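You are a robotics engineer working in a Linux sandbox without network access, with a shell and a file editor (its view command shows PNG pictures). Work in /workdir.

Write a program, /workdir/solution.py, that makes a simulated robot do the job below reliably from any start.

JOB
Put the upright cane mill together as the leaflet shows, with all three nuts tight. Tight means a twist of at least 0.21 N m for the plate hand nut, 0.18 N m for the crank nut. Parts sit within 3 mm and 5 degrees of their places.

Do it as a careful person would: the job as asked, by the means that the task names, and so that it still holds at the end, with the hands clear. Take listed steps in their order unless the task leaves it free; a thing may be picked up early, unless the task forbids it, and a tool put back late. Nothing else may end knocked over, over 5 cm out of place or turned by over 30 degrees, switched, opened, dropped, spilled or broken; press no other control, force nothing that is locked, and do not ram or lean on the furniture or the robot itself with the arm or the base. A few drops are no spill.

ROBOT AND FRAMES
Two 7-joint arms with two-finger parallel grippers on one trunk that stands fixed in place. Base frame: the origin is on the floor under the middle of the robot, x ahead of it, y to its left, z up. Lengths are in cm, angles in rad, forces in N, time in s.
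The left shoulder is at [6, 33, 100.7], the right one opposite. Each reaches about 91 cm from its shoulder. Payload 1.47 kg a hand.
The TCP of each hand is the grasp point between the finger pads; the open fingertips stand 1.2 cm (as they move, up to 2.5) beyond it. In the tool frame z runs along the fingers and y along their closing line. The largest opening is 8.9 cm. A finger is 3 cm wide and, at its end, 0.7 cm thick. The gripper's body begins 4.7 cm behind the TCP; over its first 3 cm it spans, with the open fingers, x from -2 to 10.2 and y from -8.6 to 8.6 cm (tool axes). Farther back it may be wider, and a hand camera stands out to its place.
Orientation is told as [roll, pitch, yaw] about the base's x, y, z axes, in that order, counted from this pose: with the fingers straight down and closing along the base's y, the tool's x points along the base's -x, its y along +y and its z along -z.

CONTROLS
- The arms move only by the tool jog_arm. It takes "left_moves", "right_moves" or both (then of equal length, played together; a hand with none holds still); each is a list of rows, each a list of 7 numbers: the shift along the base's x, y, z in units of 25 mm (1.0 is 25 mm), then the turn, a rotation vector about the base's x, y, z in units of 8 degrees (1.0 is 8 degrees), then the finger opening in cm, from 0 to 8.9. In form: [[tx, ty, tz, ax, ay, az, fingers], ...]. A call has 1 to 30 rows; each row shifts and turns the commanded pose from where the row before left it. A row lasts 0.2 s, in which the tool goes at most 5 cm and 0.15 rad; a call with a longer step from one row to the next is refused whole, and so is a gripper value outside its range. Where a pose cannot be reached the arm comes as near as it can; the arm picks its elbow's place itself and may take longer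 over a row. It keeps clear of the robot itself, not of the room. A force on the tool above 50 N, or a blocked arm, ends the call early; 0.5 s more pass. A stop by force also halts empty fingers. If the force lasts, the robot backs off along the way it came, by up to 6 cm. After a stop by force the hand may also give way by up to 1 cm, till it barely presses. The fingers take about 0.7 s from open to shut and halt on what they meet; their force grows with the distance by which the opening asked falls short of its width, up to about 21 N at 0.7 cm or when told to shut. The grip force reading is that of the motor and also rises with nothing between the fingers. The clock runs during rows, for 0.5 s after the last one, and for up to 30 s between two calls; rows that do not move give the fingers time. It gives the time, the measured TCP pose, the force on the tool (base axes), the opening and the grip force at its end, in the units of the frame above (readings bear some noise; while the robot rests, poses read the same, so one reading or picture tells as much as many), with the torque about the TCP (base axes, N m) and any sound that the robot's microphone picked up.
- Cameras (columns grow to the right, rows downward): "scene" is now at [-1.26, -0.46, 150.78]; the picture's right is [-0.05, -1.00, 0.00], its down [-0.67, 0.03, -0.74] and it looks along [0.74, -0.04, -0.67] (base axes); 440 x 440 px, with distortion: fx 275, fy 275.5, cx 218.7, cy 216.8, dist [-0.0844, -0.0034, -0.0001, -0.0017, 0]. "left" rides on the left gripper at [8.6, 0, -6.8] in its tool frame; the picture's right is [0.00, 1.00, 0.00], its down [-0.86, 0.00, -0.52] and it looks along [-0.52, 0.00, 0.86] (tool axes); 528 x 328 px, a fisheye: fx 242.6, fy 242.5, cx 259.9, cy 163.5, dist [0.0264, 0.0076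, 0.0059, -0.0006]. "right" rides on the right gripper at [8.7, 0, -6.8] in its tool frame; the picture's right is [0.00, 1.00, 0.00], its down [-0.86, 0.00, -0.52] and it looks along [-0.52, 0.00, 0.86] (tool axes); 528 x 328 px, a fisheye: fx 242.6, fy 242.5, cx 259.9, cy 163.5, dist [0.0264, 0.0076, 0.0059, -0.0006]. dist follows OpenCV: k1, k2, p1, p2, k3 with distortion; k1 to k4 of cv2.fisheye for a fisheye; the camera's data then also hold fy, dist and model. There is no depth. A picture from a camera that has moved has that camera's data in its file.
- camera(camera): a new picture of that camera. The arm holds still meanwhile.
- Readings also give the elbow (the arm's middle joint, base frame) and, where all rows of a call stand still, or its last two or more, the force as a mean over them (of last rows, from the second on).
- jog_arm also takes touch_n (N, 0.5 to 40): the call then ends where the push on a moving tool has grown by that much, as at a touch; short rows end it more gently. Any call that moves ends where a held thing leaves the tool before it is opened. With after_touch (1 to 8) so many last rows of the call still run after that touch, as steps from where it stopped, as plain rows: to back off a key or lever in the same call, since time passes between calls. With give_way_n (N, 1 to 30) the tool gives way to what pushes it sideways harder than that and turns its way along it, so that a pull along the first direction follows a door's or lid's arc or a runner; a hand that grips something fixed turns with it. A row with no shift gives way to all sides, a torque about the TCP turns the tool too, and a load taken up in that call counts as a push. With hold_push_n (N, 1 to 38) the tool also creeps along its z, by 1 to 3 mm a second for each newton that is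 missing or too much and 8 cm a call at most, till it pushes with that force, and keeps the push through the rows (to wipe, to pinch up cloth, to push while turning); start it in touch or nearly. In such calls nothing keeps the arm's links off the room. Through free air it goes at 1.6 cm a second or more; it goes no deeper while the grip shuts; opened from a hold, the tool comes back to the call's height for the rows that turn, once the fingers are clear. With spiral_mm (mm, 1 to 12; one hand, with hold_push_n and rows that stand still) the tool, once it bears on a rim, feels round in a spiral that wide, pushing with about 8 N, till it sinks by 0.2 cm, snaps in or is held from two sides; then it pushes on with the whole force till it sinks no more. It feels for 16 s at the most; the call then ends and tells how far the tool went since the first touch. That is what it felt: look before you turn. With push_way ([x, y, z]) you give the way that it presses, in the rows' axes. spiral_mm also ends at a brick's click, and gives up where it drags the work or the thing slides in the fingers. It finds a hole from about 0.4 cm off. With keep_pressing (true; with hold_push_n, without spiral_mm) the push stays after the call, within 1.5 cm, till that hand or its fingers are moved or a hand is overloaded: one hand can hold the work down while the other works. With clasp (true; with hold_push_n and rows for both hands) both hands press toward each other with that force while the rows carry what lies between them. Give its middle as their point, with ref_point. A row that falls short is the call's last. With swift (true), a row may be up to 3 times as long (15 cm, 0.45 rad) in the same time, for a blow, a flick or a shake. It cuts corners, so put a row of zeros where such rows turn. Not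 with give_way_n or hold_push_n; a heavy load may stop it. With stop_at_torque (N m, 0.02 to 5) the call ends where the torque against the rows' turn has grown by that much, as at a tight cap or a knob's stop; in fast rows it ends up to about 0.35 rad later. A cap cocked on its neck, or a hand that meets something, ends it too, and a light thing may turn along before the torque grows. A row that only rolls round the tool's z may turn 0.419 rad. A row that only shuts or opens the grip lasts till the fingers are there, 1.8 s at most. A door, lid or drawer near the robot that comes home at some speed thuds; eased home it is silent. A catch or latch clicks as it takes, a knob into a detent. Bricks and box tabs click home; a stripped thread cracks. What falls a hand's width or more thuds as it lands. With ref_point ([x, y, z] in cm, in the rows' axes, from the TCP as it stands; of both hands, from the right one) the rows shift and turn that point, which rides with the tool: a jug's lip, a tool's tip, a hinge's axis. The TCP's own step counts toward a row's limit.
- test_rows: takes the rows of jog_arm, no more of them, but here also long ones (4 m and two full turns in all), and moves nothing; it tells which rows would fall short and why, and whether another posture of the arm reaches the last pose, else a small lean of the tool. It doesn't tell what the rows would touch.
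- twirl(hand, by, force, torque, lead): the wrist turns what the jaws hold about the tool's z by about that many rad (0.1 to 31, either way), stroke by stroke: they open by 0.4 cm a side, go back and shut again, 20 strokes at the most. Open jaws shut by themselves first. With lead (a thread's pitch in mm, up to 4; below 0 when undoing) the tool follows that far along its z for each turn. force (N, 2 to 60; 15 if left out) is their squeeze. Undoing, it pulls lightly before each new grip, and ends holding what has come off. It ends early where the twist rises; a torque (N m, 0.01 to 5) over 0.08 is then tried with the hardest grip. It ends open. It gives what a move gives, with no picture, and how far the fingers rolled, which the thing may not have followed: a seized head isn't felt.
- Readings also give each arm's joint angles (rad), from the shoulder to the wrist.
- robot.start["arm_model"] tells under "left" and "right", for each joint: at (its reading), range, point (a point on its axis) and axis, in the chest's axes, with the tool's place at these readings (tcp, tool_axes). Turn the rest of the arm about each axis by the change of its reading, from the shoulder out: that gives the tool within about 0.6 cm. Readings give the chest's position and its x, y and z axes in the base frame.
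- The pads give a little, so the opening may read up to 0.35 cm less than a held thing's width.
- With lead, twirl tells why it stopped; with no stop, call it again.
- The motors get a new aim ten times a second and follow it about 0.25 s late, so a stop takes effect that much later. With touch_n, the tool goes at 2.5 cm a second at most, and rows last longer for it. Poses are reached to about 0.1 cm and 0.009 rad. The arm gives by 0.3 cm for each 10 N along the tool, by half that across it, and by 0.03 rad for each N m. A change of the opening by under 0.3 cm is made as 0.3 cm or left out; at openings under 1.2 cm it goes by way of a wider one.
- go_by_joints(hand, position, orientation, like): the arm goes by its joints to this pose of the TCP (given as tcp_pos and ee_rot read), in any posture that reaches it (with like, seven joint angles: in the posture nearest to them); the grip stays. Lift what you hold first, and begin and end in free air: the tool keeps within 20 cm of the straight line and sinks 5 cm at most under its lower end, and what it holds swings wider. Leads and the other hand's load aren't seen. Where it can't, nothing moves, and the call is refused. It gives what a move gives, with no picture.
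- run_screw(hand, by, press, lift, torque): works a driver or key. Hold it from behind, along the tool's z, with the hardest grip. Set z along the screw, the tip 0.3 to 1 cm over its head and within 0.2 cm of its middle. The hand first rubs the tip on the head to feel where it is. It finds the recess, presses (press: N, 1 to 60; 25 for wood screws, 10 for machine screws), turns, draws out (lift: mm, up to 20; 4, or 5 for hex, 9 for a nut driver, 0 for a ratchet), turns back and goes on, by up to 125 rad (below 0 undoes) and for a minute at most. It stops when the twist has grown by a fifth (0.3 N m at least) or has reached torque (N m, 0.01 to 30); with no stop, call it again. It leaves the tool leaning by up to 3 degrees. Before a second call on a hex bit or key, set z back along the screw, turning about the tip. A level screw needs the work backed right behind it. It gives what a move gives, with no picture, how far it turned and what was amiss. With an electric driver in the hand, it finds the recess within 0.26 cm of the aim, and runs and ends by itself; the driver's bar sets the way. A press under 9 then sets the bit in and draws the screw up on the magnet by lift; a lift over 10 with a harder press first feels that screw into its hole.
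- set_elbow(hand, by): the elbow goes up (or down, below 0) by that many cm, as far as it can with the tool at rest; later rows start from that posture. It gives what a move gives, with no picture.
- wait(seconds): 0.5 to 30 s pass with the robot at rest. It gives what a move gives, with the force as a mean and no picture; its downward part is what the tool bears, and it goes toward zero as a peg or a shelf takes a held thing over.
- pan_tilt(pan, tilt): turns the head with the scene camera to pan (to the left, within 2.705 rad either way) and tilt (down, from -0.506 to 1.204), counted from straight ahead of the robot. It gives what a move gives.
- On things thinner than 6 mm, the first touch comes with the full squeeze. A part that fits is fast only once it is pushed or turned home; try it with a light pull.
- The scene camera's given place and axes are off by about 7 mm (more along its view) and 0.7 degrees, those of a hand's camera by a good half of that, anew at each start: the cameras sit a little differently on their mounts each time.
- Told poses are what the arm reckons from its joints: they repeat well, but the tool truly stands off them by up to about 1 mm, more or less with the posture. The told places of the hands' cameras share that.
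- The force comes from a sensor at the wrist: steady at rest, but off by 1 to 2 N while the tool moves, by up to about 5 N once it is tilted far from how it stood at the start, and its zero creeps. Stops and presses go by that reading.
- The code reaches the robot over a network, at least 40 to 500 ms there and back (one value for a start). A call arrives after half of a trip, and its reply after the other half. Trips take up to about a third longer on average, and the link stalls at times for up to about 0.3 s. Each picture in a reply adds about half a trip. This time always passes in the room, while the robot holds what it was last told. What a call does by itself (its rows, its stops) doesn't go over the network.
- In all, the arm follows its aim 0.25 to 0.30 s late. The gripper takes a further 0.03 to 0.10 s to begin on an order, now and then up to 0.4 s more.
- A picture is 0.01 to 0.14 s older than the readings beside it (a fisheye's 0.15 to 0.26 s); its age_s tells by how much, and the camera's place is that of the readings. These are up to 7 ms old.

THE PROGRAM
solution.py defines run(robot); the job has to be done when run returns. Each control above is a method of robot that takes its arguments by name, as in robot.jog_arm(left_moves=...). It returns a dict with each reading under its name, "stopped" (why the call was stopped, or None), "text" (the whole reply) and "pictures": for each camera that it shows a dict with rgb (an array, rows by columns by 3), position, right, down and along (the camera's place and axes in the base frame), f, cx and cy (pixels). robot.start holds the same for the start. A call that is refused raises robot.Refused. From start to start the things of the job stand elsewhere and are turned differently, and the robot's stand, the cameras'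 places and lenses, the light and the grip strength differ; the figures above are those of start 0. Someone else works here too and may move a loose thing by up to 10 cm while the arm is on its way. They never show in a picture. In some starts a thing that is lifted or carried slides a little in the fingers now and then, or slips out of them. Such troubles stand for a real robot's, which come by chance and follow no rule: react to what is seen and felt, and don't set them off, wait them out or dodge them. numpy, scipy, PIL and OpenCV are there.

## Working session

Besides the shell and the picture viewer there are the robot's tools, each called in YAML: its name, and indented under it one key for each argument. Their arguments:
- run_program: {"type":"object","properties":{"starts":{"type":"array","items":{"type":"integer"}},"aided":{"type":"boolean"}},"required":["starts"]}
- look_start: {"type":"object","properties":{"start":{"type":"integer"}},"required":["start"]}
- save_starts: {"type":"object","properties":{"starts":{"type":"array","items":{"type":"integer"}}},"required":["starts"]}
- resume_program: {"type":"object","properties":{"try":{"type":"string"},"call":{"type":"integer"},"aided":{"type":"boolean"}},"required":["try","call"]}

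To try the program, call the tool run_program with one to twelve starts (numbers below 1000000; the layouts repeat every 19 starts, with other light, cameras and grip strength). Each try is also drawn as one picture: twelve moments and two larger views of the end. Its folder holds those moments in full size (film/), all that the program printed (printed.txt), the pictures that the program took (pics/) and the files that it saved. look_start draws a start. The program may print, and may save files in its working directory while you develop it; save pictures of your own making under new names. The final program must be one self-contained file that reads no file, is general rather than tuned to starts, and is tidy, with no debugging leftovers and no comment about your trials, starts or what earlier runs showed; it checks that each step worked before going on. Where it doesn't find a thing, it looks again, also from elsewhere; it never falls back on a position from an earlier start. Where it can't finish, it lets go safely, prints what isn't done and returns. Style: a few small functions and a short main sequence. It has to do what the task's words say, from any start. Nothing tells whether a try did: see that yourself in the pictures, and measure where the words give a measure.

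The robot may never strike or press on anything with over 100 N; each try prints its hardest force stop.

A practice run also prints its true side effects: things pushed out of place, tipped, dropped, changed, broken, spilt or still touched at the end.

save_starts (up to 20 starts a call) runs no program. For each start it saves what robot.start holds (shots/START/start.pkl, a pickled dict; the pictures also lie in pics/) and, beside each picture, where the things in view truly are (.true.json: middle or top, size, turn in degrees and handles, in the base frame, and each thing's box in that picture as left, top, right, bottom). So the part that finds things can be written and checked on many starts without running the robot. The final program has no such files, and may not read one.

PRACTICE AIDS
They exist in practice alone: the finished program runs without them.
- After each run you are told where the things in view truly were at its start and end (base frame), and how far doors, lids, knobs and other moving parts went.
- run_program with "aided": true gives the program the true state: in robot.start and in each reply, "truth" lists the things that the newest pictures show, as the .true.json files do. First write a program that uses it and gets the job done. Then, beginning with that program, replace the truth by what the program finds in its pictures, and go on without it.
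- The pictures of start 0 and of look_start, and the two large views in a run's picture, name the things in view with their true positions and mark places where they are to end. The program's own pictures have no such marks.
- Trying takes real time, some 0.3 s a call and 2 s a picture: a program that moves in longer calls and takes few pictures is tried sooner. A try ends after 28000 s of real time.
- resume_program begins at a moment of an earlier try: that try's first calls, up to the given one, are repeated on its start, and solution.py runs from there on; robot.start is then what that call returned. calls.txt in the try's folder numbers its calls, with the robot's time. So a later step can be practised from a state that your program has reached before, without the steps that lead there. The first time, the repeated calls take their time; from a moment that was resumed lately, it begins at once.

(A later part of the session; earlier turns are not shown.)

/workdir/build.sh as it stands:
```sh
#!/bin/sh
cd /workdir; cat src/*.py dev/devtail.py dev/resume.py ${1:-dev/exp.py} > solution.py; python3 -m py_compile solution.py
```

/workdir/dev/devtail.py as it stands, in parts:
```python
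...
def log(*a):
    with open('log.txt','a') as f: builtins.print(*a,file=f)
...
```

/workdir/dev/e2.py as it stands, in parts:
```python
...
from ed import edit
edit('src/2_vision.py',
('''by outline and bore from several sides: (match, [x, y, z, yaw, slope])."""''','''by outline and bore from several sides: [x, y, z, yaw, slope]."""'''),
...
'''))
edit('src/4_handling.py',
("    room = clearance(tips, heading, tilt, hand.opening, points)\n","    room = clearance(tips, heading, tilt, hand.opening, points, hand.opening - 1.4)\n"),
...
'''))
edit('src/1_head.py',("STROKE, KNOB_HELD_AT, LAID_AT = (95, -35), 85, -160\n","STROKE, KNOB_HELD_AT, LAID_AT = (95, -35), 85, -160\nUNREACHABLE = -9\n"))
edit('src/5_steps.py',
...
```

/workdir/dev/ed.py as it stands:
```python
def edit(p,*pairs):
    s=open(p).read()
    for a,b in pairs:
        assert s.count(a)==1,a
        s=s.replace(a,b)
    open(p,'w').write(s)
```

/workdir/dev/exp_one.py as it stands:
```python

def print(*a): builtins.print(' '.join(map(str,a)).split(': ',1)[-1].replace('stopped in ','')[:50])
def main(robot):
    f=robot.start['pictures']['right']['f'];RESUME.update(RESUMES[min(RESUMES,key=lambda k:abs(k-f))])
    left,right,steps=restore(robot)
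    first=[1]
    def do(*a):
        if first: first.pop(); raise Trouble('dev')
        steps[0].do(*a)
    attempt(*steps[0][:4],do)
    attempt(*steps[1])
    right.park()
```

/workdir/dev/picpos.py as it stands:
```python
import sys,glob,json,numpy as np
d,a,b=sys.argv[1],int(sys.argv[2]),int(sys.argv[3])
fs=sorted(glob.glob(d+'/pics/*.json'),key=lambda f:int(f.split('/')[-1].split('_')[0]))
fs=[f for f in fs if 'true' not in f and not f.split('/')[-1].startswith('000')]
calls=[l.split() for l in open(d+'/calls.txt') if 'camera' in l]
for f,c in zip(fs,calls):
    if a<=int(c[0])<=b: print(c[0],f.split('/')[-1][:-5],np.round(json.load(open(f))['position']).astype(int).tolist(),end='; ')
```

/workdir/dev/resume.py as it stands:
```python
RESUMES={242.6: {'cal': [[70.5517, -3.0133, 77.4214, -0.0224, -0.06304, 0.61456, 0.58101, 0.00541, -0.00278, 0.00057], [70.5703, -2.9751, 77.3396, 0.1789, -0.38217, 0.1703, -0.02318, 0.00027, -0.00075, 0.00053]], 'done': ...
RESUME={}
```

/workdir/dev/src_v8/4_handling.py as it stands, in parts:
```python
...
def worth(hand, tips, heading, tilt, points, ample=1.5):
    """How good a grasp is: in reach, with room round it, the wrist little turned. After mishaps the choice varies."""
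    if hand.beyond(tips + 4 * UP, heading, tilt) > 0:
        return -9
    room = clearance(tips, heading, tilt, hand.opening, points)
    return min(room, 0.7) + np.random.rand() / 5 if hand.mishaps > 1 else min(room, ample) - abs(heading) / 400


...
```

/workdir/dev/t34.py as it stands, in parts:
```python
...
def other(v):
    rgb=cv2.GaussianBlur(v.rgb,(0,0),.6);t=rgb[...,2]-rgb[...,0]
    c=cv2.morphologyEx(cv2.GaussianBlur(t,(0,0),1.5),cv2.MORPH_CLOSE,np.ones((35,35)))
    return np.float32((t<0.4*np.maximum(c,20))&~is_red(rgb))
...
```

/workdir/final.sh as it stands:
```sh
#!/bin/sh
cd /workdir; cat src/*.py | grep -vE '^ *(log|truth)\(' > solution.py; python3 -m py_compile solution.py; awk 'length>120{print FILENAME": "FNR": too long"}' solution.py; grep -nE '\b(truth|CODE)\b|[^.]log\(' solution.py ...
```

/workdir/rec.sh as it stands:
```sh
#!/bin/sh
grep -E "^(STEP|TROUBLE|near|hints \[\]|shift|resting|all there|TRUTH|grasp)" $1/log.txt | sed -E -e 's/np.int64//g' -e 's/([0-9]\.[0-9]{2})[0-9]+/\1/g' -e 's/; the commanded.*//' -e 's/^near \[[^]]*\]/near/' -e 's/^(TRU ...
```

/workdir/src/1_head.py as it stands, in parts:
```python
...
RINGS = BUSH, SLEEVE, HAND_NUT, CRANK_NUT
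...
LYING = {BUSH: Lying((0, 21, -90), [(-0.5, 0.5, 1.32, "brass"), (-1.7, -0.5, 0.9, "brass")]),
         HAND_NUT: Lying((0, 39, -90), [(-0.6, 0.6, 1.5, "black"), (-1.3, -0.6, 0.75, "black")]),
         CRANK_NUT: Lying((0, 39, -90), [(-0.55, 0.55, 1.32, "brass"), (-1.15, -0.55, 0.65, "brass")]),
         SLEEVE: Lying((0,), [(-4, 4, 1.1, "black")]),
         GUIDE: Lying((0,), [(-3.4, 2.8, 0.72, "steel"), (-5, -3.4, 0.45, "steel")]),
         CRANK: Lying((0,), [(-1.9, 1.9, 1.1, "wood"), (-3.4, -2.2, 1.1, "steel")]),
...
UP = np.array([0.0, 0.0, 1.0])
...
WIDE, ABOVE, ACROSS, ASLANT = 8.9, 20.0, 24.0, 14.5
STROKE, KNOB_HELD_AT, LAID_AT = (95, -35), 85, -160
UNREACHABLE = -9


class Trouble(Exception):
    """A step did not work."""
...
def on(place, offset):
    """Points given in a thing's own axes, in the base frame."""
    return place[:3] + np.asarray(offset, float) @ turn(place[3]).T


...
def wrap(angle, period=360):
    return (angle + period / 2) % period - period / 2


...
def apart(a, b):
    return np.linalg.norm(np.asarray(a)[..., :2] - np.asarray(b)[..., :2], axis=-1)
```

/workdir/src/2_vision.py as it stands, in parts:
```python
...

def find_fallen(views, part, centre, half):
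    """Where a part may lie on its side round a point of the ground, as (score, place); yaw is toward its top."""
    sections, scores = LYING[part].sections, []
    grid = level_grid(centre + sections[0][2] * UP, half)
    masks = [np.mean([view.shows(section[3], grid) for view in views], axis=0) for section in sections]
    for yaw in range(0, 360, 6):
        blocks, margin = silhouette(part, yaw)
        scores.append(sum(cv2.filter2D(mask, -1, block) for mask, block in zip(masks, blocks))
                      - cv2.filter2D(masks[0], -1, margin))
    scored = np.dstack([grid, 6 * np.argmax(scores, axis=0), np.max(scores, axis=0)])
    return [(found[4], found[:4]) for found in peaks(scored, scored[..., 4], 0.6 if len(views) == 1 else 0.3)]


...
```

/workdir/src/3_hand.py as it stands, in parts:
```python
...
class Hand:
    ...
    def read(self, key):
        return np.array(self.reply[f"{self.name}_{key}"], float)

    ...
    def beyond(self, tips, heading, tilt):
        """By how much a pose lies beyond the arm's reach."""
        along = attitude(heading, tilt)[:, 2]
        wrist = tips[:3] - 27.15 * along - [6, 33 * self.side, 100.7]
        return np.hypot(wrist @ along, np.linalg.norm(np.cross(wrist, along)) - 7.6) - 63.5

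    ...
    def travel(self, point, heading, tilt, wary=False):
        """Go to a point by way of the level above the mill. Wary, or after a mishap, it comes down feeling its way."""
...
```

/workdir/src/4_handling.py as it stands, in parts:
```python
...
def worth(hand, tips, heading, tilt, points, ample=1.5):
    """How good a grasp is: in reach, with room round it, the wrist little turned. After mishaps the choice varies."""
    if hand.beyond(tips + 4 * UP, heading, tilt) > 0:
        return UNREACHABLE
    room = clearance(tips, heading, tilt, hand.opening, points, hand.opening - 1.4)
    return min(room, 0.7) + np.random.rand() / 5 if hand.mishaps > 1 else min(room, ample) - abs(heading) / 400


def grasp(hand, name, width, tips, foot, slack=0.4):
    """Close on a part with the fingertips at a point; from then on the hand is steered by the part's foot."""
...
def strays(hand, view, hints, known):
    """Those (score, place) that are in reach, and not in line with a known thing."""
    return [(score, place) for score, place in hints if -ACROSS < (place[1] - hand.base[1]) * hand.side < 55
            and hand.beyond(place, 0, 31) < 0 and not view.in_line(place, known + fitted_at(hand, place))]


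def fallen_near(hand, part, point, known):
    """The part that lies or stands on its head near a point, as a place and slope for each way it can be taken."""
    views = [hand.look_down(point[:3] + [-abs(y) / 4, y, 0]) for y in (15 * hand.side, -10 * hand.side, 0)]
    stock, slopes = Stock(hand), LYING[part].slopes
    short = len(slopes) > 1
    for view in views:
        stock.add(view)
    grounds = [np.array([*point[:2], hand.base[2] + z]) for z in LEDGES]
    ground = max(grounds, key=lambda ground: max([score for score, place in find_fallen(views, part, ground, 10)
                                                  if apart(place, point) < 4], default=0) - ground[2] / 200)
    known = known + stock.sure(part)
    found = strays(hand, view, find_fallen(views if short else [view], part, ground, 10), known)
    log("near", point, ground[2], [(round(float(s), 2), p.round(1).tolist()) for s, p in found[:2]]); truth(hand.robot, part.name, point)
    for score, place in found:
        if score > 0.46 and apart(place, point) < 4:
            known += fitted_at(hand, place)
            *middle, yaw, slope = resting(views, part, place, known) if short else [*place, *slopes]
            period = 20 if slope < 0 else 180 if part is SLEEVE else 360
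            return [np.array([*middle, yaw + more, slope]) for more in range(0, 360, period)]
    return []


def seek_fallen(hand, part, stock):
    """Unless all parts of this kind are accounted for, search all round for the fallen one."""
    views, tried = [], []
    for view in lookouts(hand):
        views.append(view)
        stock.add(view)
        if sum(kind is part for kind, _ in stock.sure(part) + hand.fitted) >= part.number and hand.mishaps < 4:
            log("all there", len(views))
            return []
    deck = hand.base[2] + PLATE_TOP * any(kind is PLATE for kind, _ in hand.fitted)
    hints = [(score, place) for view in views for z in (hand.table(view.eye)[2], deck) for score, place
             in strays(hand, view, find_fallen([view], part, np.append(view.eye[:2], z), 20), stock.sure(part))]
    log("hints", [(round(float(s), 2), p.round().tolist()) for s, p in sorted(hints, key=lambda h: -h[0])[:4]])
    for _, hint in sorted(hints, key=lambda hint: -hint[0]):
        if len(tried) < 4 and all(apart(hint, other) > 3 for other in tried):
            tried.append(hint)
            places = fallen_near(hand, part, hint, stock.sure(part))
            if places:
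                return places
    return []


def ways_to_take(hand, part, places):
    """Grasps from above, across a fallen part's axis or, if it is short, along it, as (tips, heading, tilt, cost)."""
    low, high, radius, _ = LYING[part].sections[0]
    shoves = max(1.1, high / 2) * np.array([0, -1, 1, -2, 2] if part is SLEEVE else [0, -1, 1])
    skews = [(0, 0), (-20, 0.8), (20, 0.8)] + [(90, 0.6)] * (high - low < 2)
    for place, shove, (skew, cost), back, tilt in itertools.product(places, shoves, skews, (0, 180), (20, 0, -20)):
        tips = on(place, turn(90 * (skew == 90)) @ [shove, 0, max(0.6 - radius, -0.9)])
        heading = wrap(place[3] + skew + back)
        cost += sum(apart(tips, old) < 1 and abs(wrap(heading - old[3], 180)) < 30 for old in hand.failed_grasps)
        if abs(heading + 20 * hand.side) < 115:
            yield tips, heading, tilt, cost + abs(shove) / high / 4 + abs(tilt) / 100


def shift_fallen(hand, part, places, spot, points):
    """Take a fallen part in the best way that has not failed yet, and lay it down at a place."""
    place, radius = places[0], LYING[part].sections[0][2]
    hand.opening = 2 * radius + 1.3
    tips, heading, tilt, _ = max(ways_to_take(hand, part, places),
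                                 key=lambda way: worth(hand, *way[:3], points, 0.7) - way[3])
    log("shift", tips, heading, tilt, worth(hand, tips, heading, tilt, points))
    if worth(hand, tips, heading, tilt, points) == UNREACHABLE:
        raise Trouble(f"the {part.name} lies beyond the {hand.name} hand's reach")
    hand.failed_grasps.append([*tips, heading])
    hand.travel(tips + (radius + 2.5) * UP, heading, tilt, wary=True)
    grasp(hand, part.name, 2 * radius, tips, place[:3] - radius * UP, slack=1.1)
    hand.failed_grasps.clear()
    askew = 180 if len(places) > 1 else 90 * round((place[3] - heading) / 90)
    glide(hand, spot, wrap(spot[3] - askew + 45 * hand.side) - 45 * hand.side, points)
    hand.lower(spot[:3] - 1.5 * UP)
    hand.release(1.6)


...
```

```bash
cd /workdir && python3 - <<'EOF'
import sys,re,json; sys.path.insert(0,'dev')
from ed import edit
R={}
for s,n,c in (61,7,618),(72,1,167),(73,10,406),(76,7,625),(80,10,412):
    L=open(f'runs/040_start{s}/log.txt').read().split('\n')
    t=float(re.search(r' t([0-9.]+)',[l for l in L if l.startswith(f'  #{c-1} ')][0]).group(1))
    R[t]=dict(cal=[eval(l[l.rindex('['):]) for l in L if l.startswith('cal ')],done=n)
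print(list(R))
open('dev/resume.py','w').write(f'RESUMES={R}\nRESUME={{}}\n')
edit('dev/exp_one.py',("robot.start['pictures']['right']['f']","robot.start['t']"))
EOF
./build.sh dev/exp_one.py; ./rec.sh runs/042_start80 | sed -E 's/T \[[0-9.]+, [-0-9.]+, 77.3\] t0 \| //g' | cut -c1-200
```

```text
[1373.5, 380.3, 703.4, 1299.4, 799.6]

STEP bush 0 0 | TROUBLE dev 0 | 
STEP bush 1 0 | T [68.7, -3.4, 87.5] t4 | T [68.7, -3.4, 87.5] t4 | T [68.7, -3.4, 87.5] t4 | 
near 86.42 0.51 | T [68.7, -3.4, 87.5] t4 | resting [(0.66, [78, 0]), (0.63, [78, 21]) | shift [68.74 -2.99 87.02] 78.0 20 -1.02 | TROUBLE the bush is not between the fingers 50 | 
STEP bush 2 50 | T [68.6, -3.1, 87.5] t6 | T [68.6, -3.1, 87.5] t6 | T [68.6, -3.1, 87.5] t6 | 
near 86.42 0.5 | T [68.6, -3.1, 87.5] t6 | resting [(0.66, [72, 0]), (0.65, [180, 21]) | shift [68.7 -2.66 87.02] -18.0 20 -0.78 | TROUBLE the bush is not between the fingers 101 | 
STEP bush 3 101 | T [68.9, -3.4, 87.5] t6 | T [68.9, -3.4, 87.5] t6 | T [68.9, -3.4, 87.5] t6 | 
near 73.93 0.3 | 
near 84.83 0.38 | 
near 86.33 0.48 | T [68.9, -3.4, 87.5] t6 | resting [(0.58, [0, -90]), (0.58, [288, 0]) | shift [68.74 -3.39 86.94] -20.0 20 -0.43 | grasp | all there 4 | grasp | T [70.5, -3.0, 94.4] t0 | T [70.5, -3
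STEP bush 0 225 | grasp | T [67.4, -6.9, 90.7] t0 | T [67.4, -6.8, 86.3] t0 | 
```

resume_program:
  try: "040_start76"
  call: 625
  aided: true

```text
start 76: the program ran to its end; ended at 2564 s after 571 calls; force stops 0; side effects: none; picture: runs/043_start76/film.png
truly, at the start (base frame, cm): brass bush middle [52.9, -11.2, 75.1], turned -80.0 degrees; brass bush middle [52.3, -24.3, 75.1], turned -90.0 degrees; brass bush middle [53.7, -32.9, 75.1], turned -89.0 degrees; brass bush middle [70.2, -18.2, 75.1], turned -93.0 degrees; brass bush middle [61.0, -20.8, 75.1], turned -92.0 degrees; brass bush middle [64.7, -31.9, 75.1], turned -90.0 degrees; driving roller middle [71.0, 37.5, 81.7], turned -90.0 degrees; side roller middle [71.0, 29.0, 79.9], turned -90.0 degrees; side roller middle [71.0, 20.5, 79.9], turned -90.0 degrees; cane guide middle [71.1, 14.2, 78.6], turned -90.0 degrees; spacer sleeve middle [66.0, -46.6, 78.0], turned -72.0 degrees; spacer sleeve middle [72.2, -33.9, 78.0], turned -100.0 degrees; mill top plate middle [60.7, 27.4, 75.5], turned -92.0 degrees; mill crank middle [77.0, -21.6, 76.7], turned -121.0 degrees; plate hand nut middle [58.1, -14.2, 74.9], turned -68.0 degrees; plate hand nut middle [67.5, -25.1, 74.9], turned -121.0 degrees
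truly, at the end (base frame, cm): brass bush middle [52.9, -11.2, 75.1], turned -80.0 degrees; brass bush middle [56.0, 0.9, 75.1], turned -109.0 degrees; brass bush middle [70.2, -18.2, 75.1], turned -93.0 degrees; brass bush middle [70.6, -3.0, 77.3], turned -90.0 degrees; driving roller middle [70.6, -3.0, 83.8], turned -89.0 degrees; side roller middle [67.5, -6.8, 82.0], turned -105.0 degrees; side roller middle [67.4, 0.8, 82.0], turned -102.0 degrees; cane guide middle [66.8, -3.0, 79.7], turned -90.0 degrees; spacer sleeve middle [66.0, -46.6, 78.0], turned -72.0 degrees; spacer sleeve middle [71.4, 10.5, 75.0], turned -85.0 degrees; mill top plate middle [60.7, 27.4, 75.5], turned -92.0 degrees; mill crank middle [77.0, -21.6, 76.7], turned -121.0 degrees; plate hand nut middle [58.1, -14.2, 74.9], turned -68.0 degrees; plate hand nut middle [67.5, -25.1, 74.9], turned -121.0 degrees; crank nut middle [59.0, -35.1, 74.9], turned -117.0 degrees; leaflet middle [89.9, 10.5, 87.3], turned -94.0 degrees
dev
the spacer sleeve is not between the fingers
the spacer sleeve is not between the fingers
the spacer sleeve is not between the fingers
row 19 (right hand): the force on the tool changed
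the spacer sleeve is not between the fingers
the spacer sleeve is not between the fingers
the spacer sleeve is not between the fingers
row 19 (right hand): the force on the tool changed
the spacer sleeve is not between the fingers
the spacer sleeve is not between the fingers
the spacer sleeve is not between the fingers
GAVE UP cannot fit the spacer sleeve
```

resume_program:
  try: "040_start61"
  call: 618
  aided: true

```text
start 61: the program ran to its end; ended at 2918 s after 638 calls; force stops 0; side effects: none; picture: runs/044_start61/film.png
truly, at the start (base frame, cm): brass bush middle [54.4, -14.8, 75.1], turned -118.0 degrees; brass bush middle [54.5, -25.3, 75.1], turned -127.0 degrees; brass bush middle [56.2, -35.2, 75.1], turned -87.0 degrees; brass bush middle [59.9, -12.7, 75.1], turned -83.0 degrees; brass bush middle [61.4, -27.4, 75.1], turned -92.0 degrees; brass bush middle [61.0, -33.2, 75.1], turned -80.0 degrees; driving roller middle [71.0, 37.5, 81.7], turned -90.0 degrees; side roller middle [71.0, 29.0, 79.9], turned -90.0 degrees; side roller middle [71.0, 20.5, 79.9], turned -90.0 degrees; cane guide middle [71.1, 14.2, 78.6], turned -90.0 degrees; spacer sleeve middle [52.2, -45.9, 78.0], turned -94.0 degrees; spacer sleeve middle [70.9, -35.6, 78.0], turned -101.0 degrees; mill top plate middle [58.3, 24.5, 75.5], turned -92.0 degrees; mill crank middle [76.7, -31.3, 76.7], turned -83.0 degrees; plate hand nut middle [70.4, -19.4, 74.9], turned -63.0 degrees; plate hand nut middle [71.1, -29.2, 74.9], turned -111.0 degrees
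truly, at the end (base frame, cm): brass bush middle [54.4, -14.8, 75.1], turned -118.0 degrees; brass bush middle [55.5, 1.0, 75.1], turned -146.0 degrees; brass bush middle [59.9, -12.7, 75.1], turned -83.0 degrees; driving roller middle [70.6, -3.0, 83.8], turned -90.0 degrees; side roller middle [67.4, -6.9, 82.0], turned -105.0 degrees; side roller middle [67.5, 0.8, 82.0], turned -100.0 degrees; cane guide middle [66.8, -3.0, 79.7], turned -90.0 degrees; spacer sleeve middle [52.2, -45.9, 78.0], turned -94.0 degrees; spacer sleeve middle [66.3, 11.9, 75.5], turned 27.0 degrees; mill top plate middle [58.3, 24.5, 75.5], turned -92.0 degrees; mill crank middle [76.7, -31.3, 76.7], turned -83.0 degrees; plate hand nut middle [70.4, -19.4, 74.9], turned -63.0 degrees; plate hand nut middle [71.1, -29.2, 74.9], turned -111.0 degrees; crank nut middle [81.4, -35.2, 74.9], turned -87.0 degrees; leaflet middle [87.8, 2.8, 87.3], turned -96.0 degrees
dev
the spacer sleeve lies beyond the right hand's rea
the spacer sleeve lies beyond the right hand's rea
the spacer sleeve lies beyond the right hand's rea
the spacer sleeve lies beyond the right hand's rea
the spacer sleeve lies beyond the right hand's rea
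the spacer sleeve lies beyond the right hand's rea
the spacer sleeve lies beyond the right hand's rea
the spacer sleeve lies beyond the right hand's rea
the spacer sleeve lies beyond the right hand's rea
the spacer sleeve lies beyond the right hand's rea
the spacer sleeve lies beyond the right hand's rea
GAVE UP cannot fit the spacer sleeve
```

```bash
cd /workdir && ./rec.sh runs/043_start76 | cut -c1-130 | head -28; grep -v "^  #" runs/044_start61/log.txt | sed -n '/STEP spacer sleeve 3/,/STEP spacer sleeve 4/p' | cut -c1-200; python3 dev/picpos.py runs/044_start61 715 760
```

```text
STEP spacer sleeve 0 0 | TROUBLE dev 0 | 
STEP spacer sleeve 1 0 | 
near 73.97 0.69 | T [71.3, 10.5, 75.0] t90 | shift [67.32 10.08 74.58] 6.0 20 -0.19 | TROUBLE the spacer sleeve is not between the
STEP spacer sleeve 2 50 | 
near 73.97 0.67 | T [71.3, 10.5, 75.0] t90 | shift [69.33 10.33 74.58] 6.0 20 -0.15 | TROUBLE the spacer sleeve is not between the
STEP spacer sleeve 3 101 | 
near 74.07 0.71 | T [71.3, 10.5, 75.0] t90 | shift [71.45 10.5 74.68] 6.0 0 -0.30 | TROUBLE the spacer sleeve is not between the f
STEP spacer sleeve 4 158 | 
near 73.97 0.69 | T [71.3, 10.5, 75.0] t90 | shift [71.38 10.52 74.58] 6.0 20 -0.64 | TROUBLE stopped in row 19 (right hand): the 
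STEP spacer sleeve 5 206 | 
near 73.97 0.65 | T [71.3, 10.5, 75.0] t90 | shift [69.31 10.32 74.58] 6.0 20 -0.26 | TROUBLE the spacer sleeve is not between the
STEP spacer sleeve 6 257 | 
near 74.07 0.72 | T [71.3, 10.5, 75.0] t90 | shift [67.35 10.39 74.68] 0.0 20 0.18 | TROUBLE the spacer sleeve is not between the 
STEP spacer sleeve 7 314 | 
near 73.97 0.7 | T [71.3, 10.5, 75.0] t90 | shift [67.18 10.44 74.58] 0.0 20 0.40 | TROUBLE the spacer sleeve is not between the f
STEP spacer sleeve 8 364 | 
near 73.97 0.67 | T [71.4, 10.5, 75.0] t90 | shift [71.33 10.54 74.58] 6.0 20 -0.56 | TROUBLE stopped in row 19 (right hand): the 
STEP spacer sleeve 9 413 | 
near 74.07 0.73 | T [71.4, 10.5, 75.0] t90 | shift [69.51 10.49 74.68] 0.0 20 0.10 | TROUBLE the spacer sleeve is not between the 
STEP spacer sleeve 10 470 | 
near 73.97 0.7 | T [71.4, 10.5, 75.0] t90 | shift [67.4 10.12 74.58] 6.0 20 0.01 | TROUBLE the spacer sleeve is not between the fi
STEP spacer sleeve 11 520 | 
near 73.97 0.67 | T [71.4, 10.5, 75.0] t90 | shift [69.35 10.23 74.58] 6.0 20 -0.25 | TROUBLE the spacer sleeve is not between the
STEP spacer sleeve 3 92
sits spacer sleeve 0.25 [69.96  4.86 85.43  0.14] 0.04
sits spacer sleeve 0.21 [69.96  4.86 85.43  0.14] 0.1
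sits spacer sleeve 0.04 [69.96  4.86 85.43  0.14] 0.0
hints [(0.76, [67.0, 12.0, 75.0, 300.0]), (0.71, [65.0, 11.0, 78.0, 300.0]), (0.67, [66.0, 12.0, 78.0, 120.0]), (0.66, [67.0, 11.0, 75.0, 120.0])]
near [ 66.67  12.05  75.05 300.  ] 73.94739999999999 []
TRUTH spacer sleeve [66.3, 11.9, 75.5] 27.0 96 [73.6, 77.4]
near [ 73.12  -8.86  75.05 270.  ] 77.3474 []
hints [(0.73, [67.0, 12.0, 75.0, 300.0]), (0.73, [65.0, 10.0, 79.0, 300.0]), (0.68, [66.0, 12.0, 79.0, 300.0]), (0.63, [66.0, 12.0, 75.0, 300.0])]
near [ 66.57  11.78  75.13 300.  ] 74.0332 [(0.63, [66.3, 12.0, 75.1, 300.0])]
TRUTH spacer sleeve [66.3, 11.9, 75.5] 27.0 96 [73.6, 77.4]
shift [66.27 11.98 74.63] -60.0 0 -9
TROUBLE the spacer sleeve lies beyond the right hand's reach 188
STEP spacer sleeve 4 188
717 1229_right [63, -3, 110]; 720 1232_right [64, 21, 110]; 725 1235_right [67, 12, 110]; 728 1239_right [63, 5, 110]; 731 1242_right [75, 1, 110]; 734 1245_right [70, 5, 110]; 737 1248_right [56, -24, 110]; 740 1251_right [69, -31, 110]; 743 1254_right [53, -5, 110]; 746 1257_right [50, -36, 110]; 749 1260_right [75, -17, 110]; 752 1263_right [75, -44, 110]; 755 1266_right [62, -50, 110]; 758 1269_right [71, -3, 110]; 
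```

```bash
cd /workdir && cat > dev/e3.py <<'EOF'
import sys,re; sys.path.insert(0,'dev')
from ed import edit
s=open('src/4_handling.py').read()
a=s.index('def ways_to_take');b=s.index('    askew = 180 if')
s=s[:a]+'''def ways_to_take(hand, part, places, points):
    """Grasps of a fallen part, across its axis or, for a ring, end to end, as (merit, tips, heading, tilt, width)."""
    low, high, radius, _ = LYING[part].sections[0]
    skews = [(0, 0), (-20, 0.8), (20, 0.8)] + [(90, 0.6)] * (part in RINGS)
    for place, shove, (skew, cost), back, tilt in itertools.product(places, (0, -1, 1), skews, (0, 180), (20, 0, -20)):
        offset = [0, 0.8 * shove] if skew == 90 else [max(1.1, high / 2) * shove, 0]
        tips, heading = on(place, [*offset, max(0.6 - radius, -0.9)]), wrap(place[3] + skew + back)
        width = max(2 * radius, (high - low) * (skew == 90))
        hand.opening = width + 1.3
        cost += sum(max(0, 1 - apart(tips, failed) / 5) for failed in hand.failed_grasps + hand.other.failed_grasps
                    if abs(wrap(heading - failed[3], 180)) < 30) + apart(tips, place) / high / 4 + abs(tilt) / 100
        if abs(heading + 20 * hand.side) < 115 and hand.beyond(tips + 4 * UP, heading, tilt) <= 0:
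            yield worth(hand, tips, heading, tilt, points, 0.7) - cost, tips, heading, tilt, width


def shift_fallen(hand, part, places, spot, points):
    """Take a fallen part in the best way that has not failed yet, and lay it down at a place."""
    place, radius, ways = places[0], LYING[part].sections[0][2], list(ways_to_take(hand, part, places, points))
    if not ways:
        raise Trouble(f"the {part.name} lies beyond the {hand.name} hand's reach")
    _, tips, heading, tilt, width = max(ways, key=lambda way: way[0])
    log("shift", tips, heading, tilt, _)
    hand.opening = min(WIDE, width + 1.3)
    hand.failed_grasps.append([*tips, heading])
    hand.travel(tips + (radius + 2.5) * UP, heading, tilt, wary=True)
    grasp(hand, part.name, width, tips, place[:3] - radius * UP, slack=1.1)
    hand.failed_grasps.clear()
'''+s[b:]
open('src/4_handling.py','w').write(s)
edit('src/4_handling.py',("return UNREACHABLE","return -9"),
('''    ground = max(grounds, key=lambda ground: max([score for score, place in find_fallen(views, part, ground, 10)
''','''    ground = max(grounds, key=lambda ground: max([score for score, place in find_fallen(views, part, ground, 10, 0.3)
'''),
("    found = strays(hand, view, find_fallen(views if short else [view], part, ground, 10), known)\n",
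 "    found = find_fallen(views, part, ground, 10, 0.46) if short else find_fallen([view], part, ground, 10, 0.53)\n"),
('''    for score, place in found:
        if score > 0.46 and apart(place, point) < 4:
''','''    for _, place in strays(hand, view, found, known):
        if apart(place, point) < 4:
'''),
("np.append(view.eye[:2], z), 20)","np.append(view.eye[:2], z), 20, 0.6)"))
edit('src/1_head.py',("UNREACHABLE = -9\n",""))
edit('src/2_vision.py',("def find_fallen(views, part, centre, half):","def find_fallen(views, part, centre, half, least):"),("0.6 if len(views) == 1 else 0.3","least"))
EOF
python3 dev/e3.py; ./final.sh; ./build.sh dev/exp_one.py
```

```text
1243 solution.py
```

resume_program:
  try: "040_start61"
  call: 618
  aided: true

```text
start 61: the program ran to its end; ended at 1932 s after 220 calls; force stops 0; side effects: none; picture: runs/045_start61/film.png
truly, at the start (base frame, cm): brass bush middle [54.4, -14.8, 75.1], turned -118.0 degrees; brass bush middle [54.5, -25.3, 75.1], turned -127.0 degrees; brass bush middle [56.2, -35.2, 75.1], turned -87.0 degrees; brass bush middle [59.9, -12.7, 75.1], turned -83.0 degrees; brass bush middle [61.4, -27.4, 75.1], turned -92.0 degrees; brass bush middle [61.0, -33.2, 75.1], turned -80.0 degrees; driving roller middle [71.0, 37.5, 81.7], turned -90.0 degrees; side roller middle [71.0, 29.0, 79.9], turned -90.0 degrees; side roller middle [71.0, 20.5, 79.9], turned -90.0 degrees; cane guide middle [71.1, 14.2, 78.6], turned -90.0 degrees; spacer sleeve middle [52.2, -45.9, 78.0], turned -94.0 degrees; spacer sleeve middle [70.9, -35.6, 78.0], turned -101.0 degrees; mill top plate middle [58.3, 24.5, 75.5], turned -92.0 degrees; mill crank middle [76.7, -31.3, 76.7], turned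 -83.0 degrees; plate hand nut middle [70.4, -19.4, 74.9], turned -63.0 degrees; plate hand nut middle [71.1, -29.2, 74.9], turned -111.0 degrees
truly, at the end (base frame, cm): 
dev
the spacer sleeve is not between the fingers
DONE
```

resume_program:
  try: "040_start76"
  call: 625
  aided: true

```text
start 76: the program ran to its end; ended at 2003 s after 297 calls; force stops 0; side effects: none; picture: runs/046_start76/film.png
truly, at the start (base frame, cm): brass bush middle [52.9, -11.2, 75.1], turned -80.0 degrees; brass bush middle [52.3, -24.3, 75.1], turned -90.0 degrees; brass bush middle [53.7, -32.9, 75.1], turned -89.0 degrees; brass bush middle [70.2, -18.2, 75.1], turned -93.0 degrees; brass bush middle [61.0, -20.8, 75.1], turned -92.0 degrees; brass bush middle [64.7, -31.9, 75.1], turned -90.0 degrees; driving roller middle [71.0, 37.5, 81.7], turned -90.0 degrees; side roller middle [71.0, 29.0, 79.9], turned -90.0 degrees; side roller middle [71.0, 20.5, 79.9], turned -90.0 degrees; cane guide middle [71.1, 14.2, 78.6], turned -90.0 degrees; spacer sleeve middle [66.0, -46.6, 78.0], turned -72.0 degrees; spacer sleeve middle [72.2, -33.9, 78.0], turned -100.0 degrees; mill top plate middle [60.7, 27.4, 75.5], turned -92.0 degrees; mill crank middle [77.0, -21.6, 76.7], turned -121.0 degrees; plate hand nut middle [58.1, -14.2, 74.9], turned -68.0 degrees; plate hand nut middle [67.5, -25.1, 74.9], turned -121.0 degrees
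truly, at the end (base frame, cm): 
dev
the spacer sleeve is not between the fingers
row 20 (right hand): the force on the tool changed
DONE
```

```bash
cd /workdir; ./rec.sh runs/045_start61 | cut -c1-170 | head -28; ./rec.sh runs/046_start76 | cut -c1-170 | head -28; cp -r src dev/src_v9
```

```text
STEP spacer sleeve 0 0 | TROUBLE dev 0 | 
STEP spacer sleeve 1 0 | 
near 74.03 0.63 | T [66.3, 11.9, 75.5] t96 | shift [66.9 12.46 74.63] 30.0 20 -1.68 | TROUBLE the spacer sleeve is not between the fingers 50 | 
STEP spacer sleeve 2 50 | 
near 74.03 0.82 | T [65.6, 16.2, 75.0] t90 | shift [65.62 16.27 74.63] 18.0 20 -0.12 | grasp | 
near 74.03 0.77 | T [55.7, -7.0, 75.0] t90 | shift [55.69 -7. 74.63] 72.0 0 0.89 | grasp | 
near 74.03 0.76 | T [55.7, -7.0, 75.0] t90 | grasp | 
near 76.33 [] | grasp | T [70.0, 4.8, 94.0] t180 | 
STEP spacer sleeve 0 185 | grasp | 

STEP spacer sleeve 0 0 | TROUBLE dev 0 | 
STEP spacer sleeve 1 0 | 
near 73.97 0.69 | T [71.3, 10.5, 75.0] t90 | shift [69.33 10.32 74.58] 6.0 20 -0.63 | TROUBLE the spacer sleeve is not between the fingers 50 | 
STEP spacer sleeve 2 50 | 
near 73.97 0.68 | T [71.3, 10.5, 75.0] t90 | shift [71.25 10.54 74.58] 6.0 20 -1.78 | TROUBLE stopped in row 20 (right hand): the force on the tool changed by as much as 
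STEP spacer sleeve 3 99 | 
near 74.07 0.75 | T [71.3, 10.5, 75.0] t90 | shift [71.37 10.34 74.68] 90.0 -20 -0.32 | grasp | 
near 73.97 0.76 | T [55.8, 9.1, 75.0] t90 | shift [55.81 9.06 74.58] -66.0 0 0.84 | grasp | 
near 73.97 0.8 | T [55.6, -27.0, 75.0] t90 | grasp | 
near 76.27 [] | T [55.6, -26.9, 78.0] t180 | grasp | T [70.1, 4.9, 94.0] t0 | T [70.0, 4.9, 81.4] t0 | 
STEP spacer sleeve 0 267 | grasp | T [70.0, -10.8, 93.9] t179 | 
```

```bash
cd /workdir && ./final.sh && cp solution.py dev/final_v9.py && md5sum solution.py; df -h . | tail -1
```

```text
1243 solution.py
d86e947a2127c50ce7286a3cf1aa5f45  solution.py
/dev/vda        252G  6.9G   75G   9% /
```

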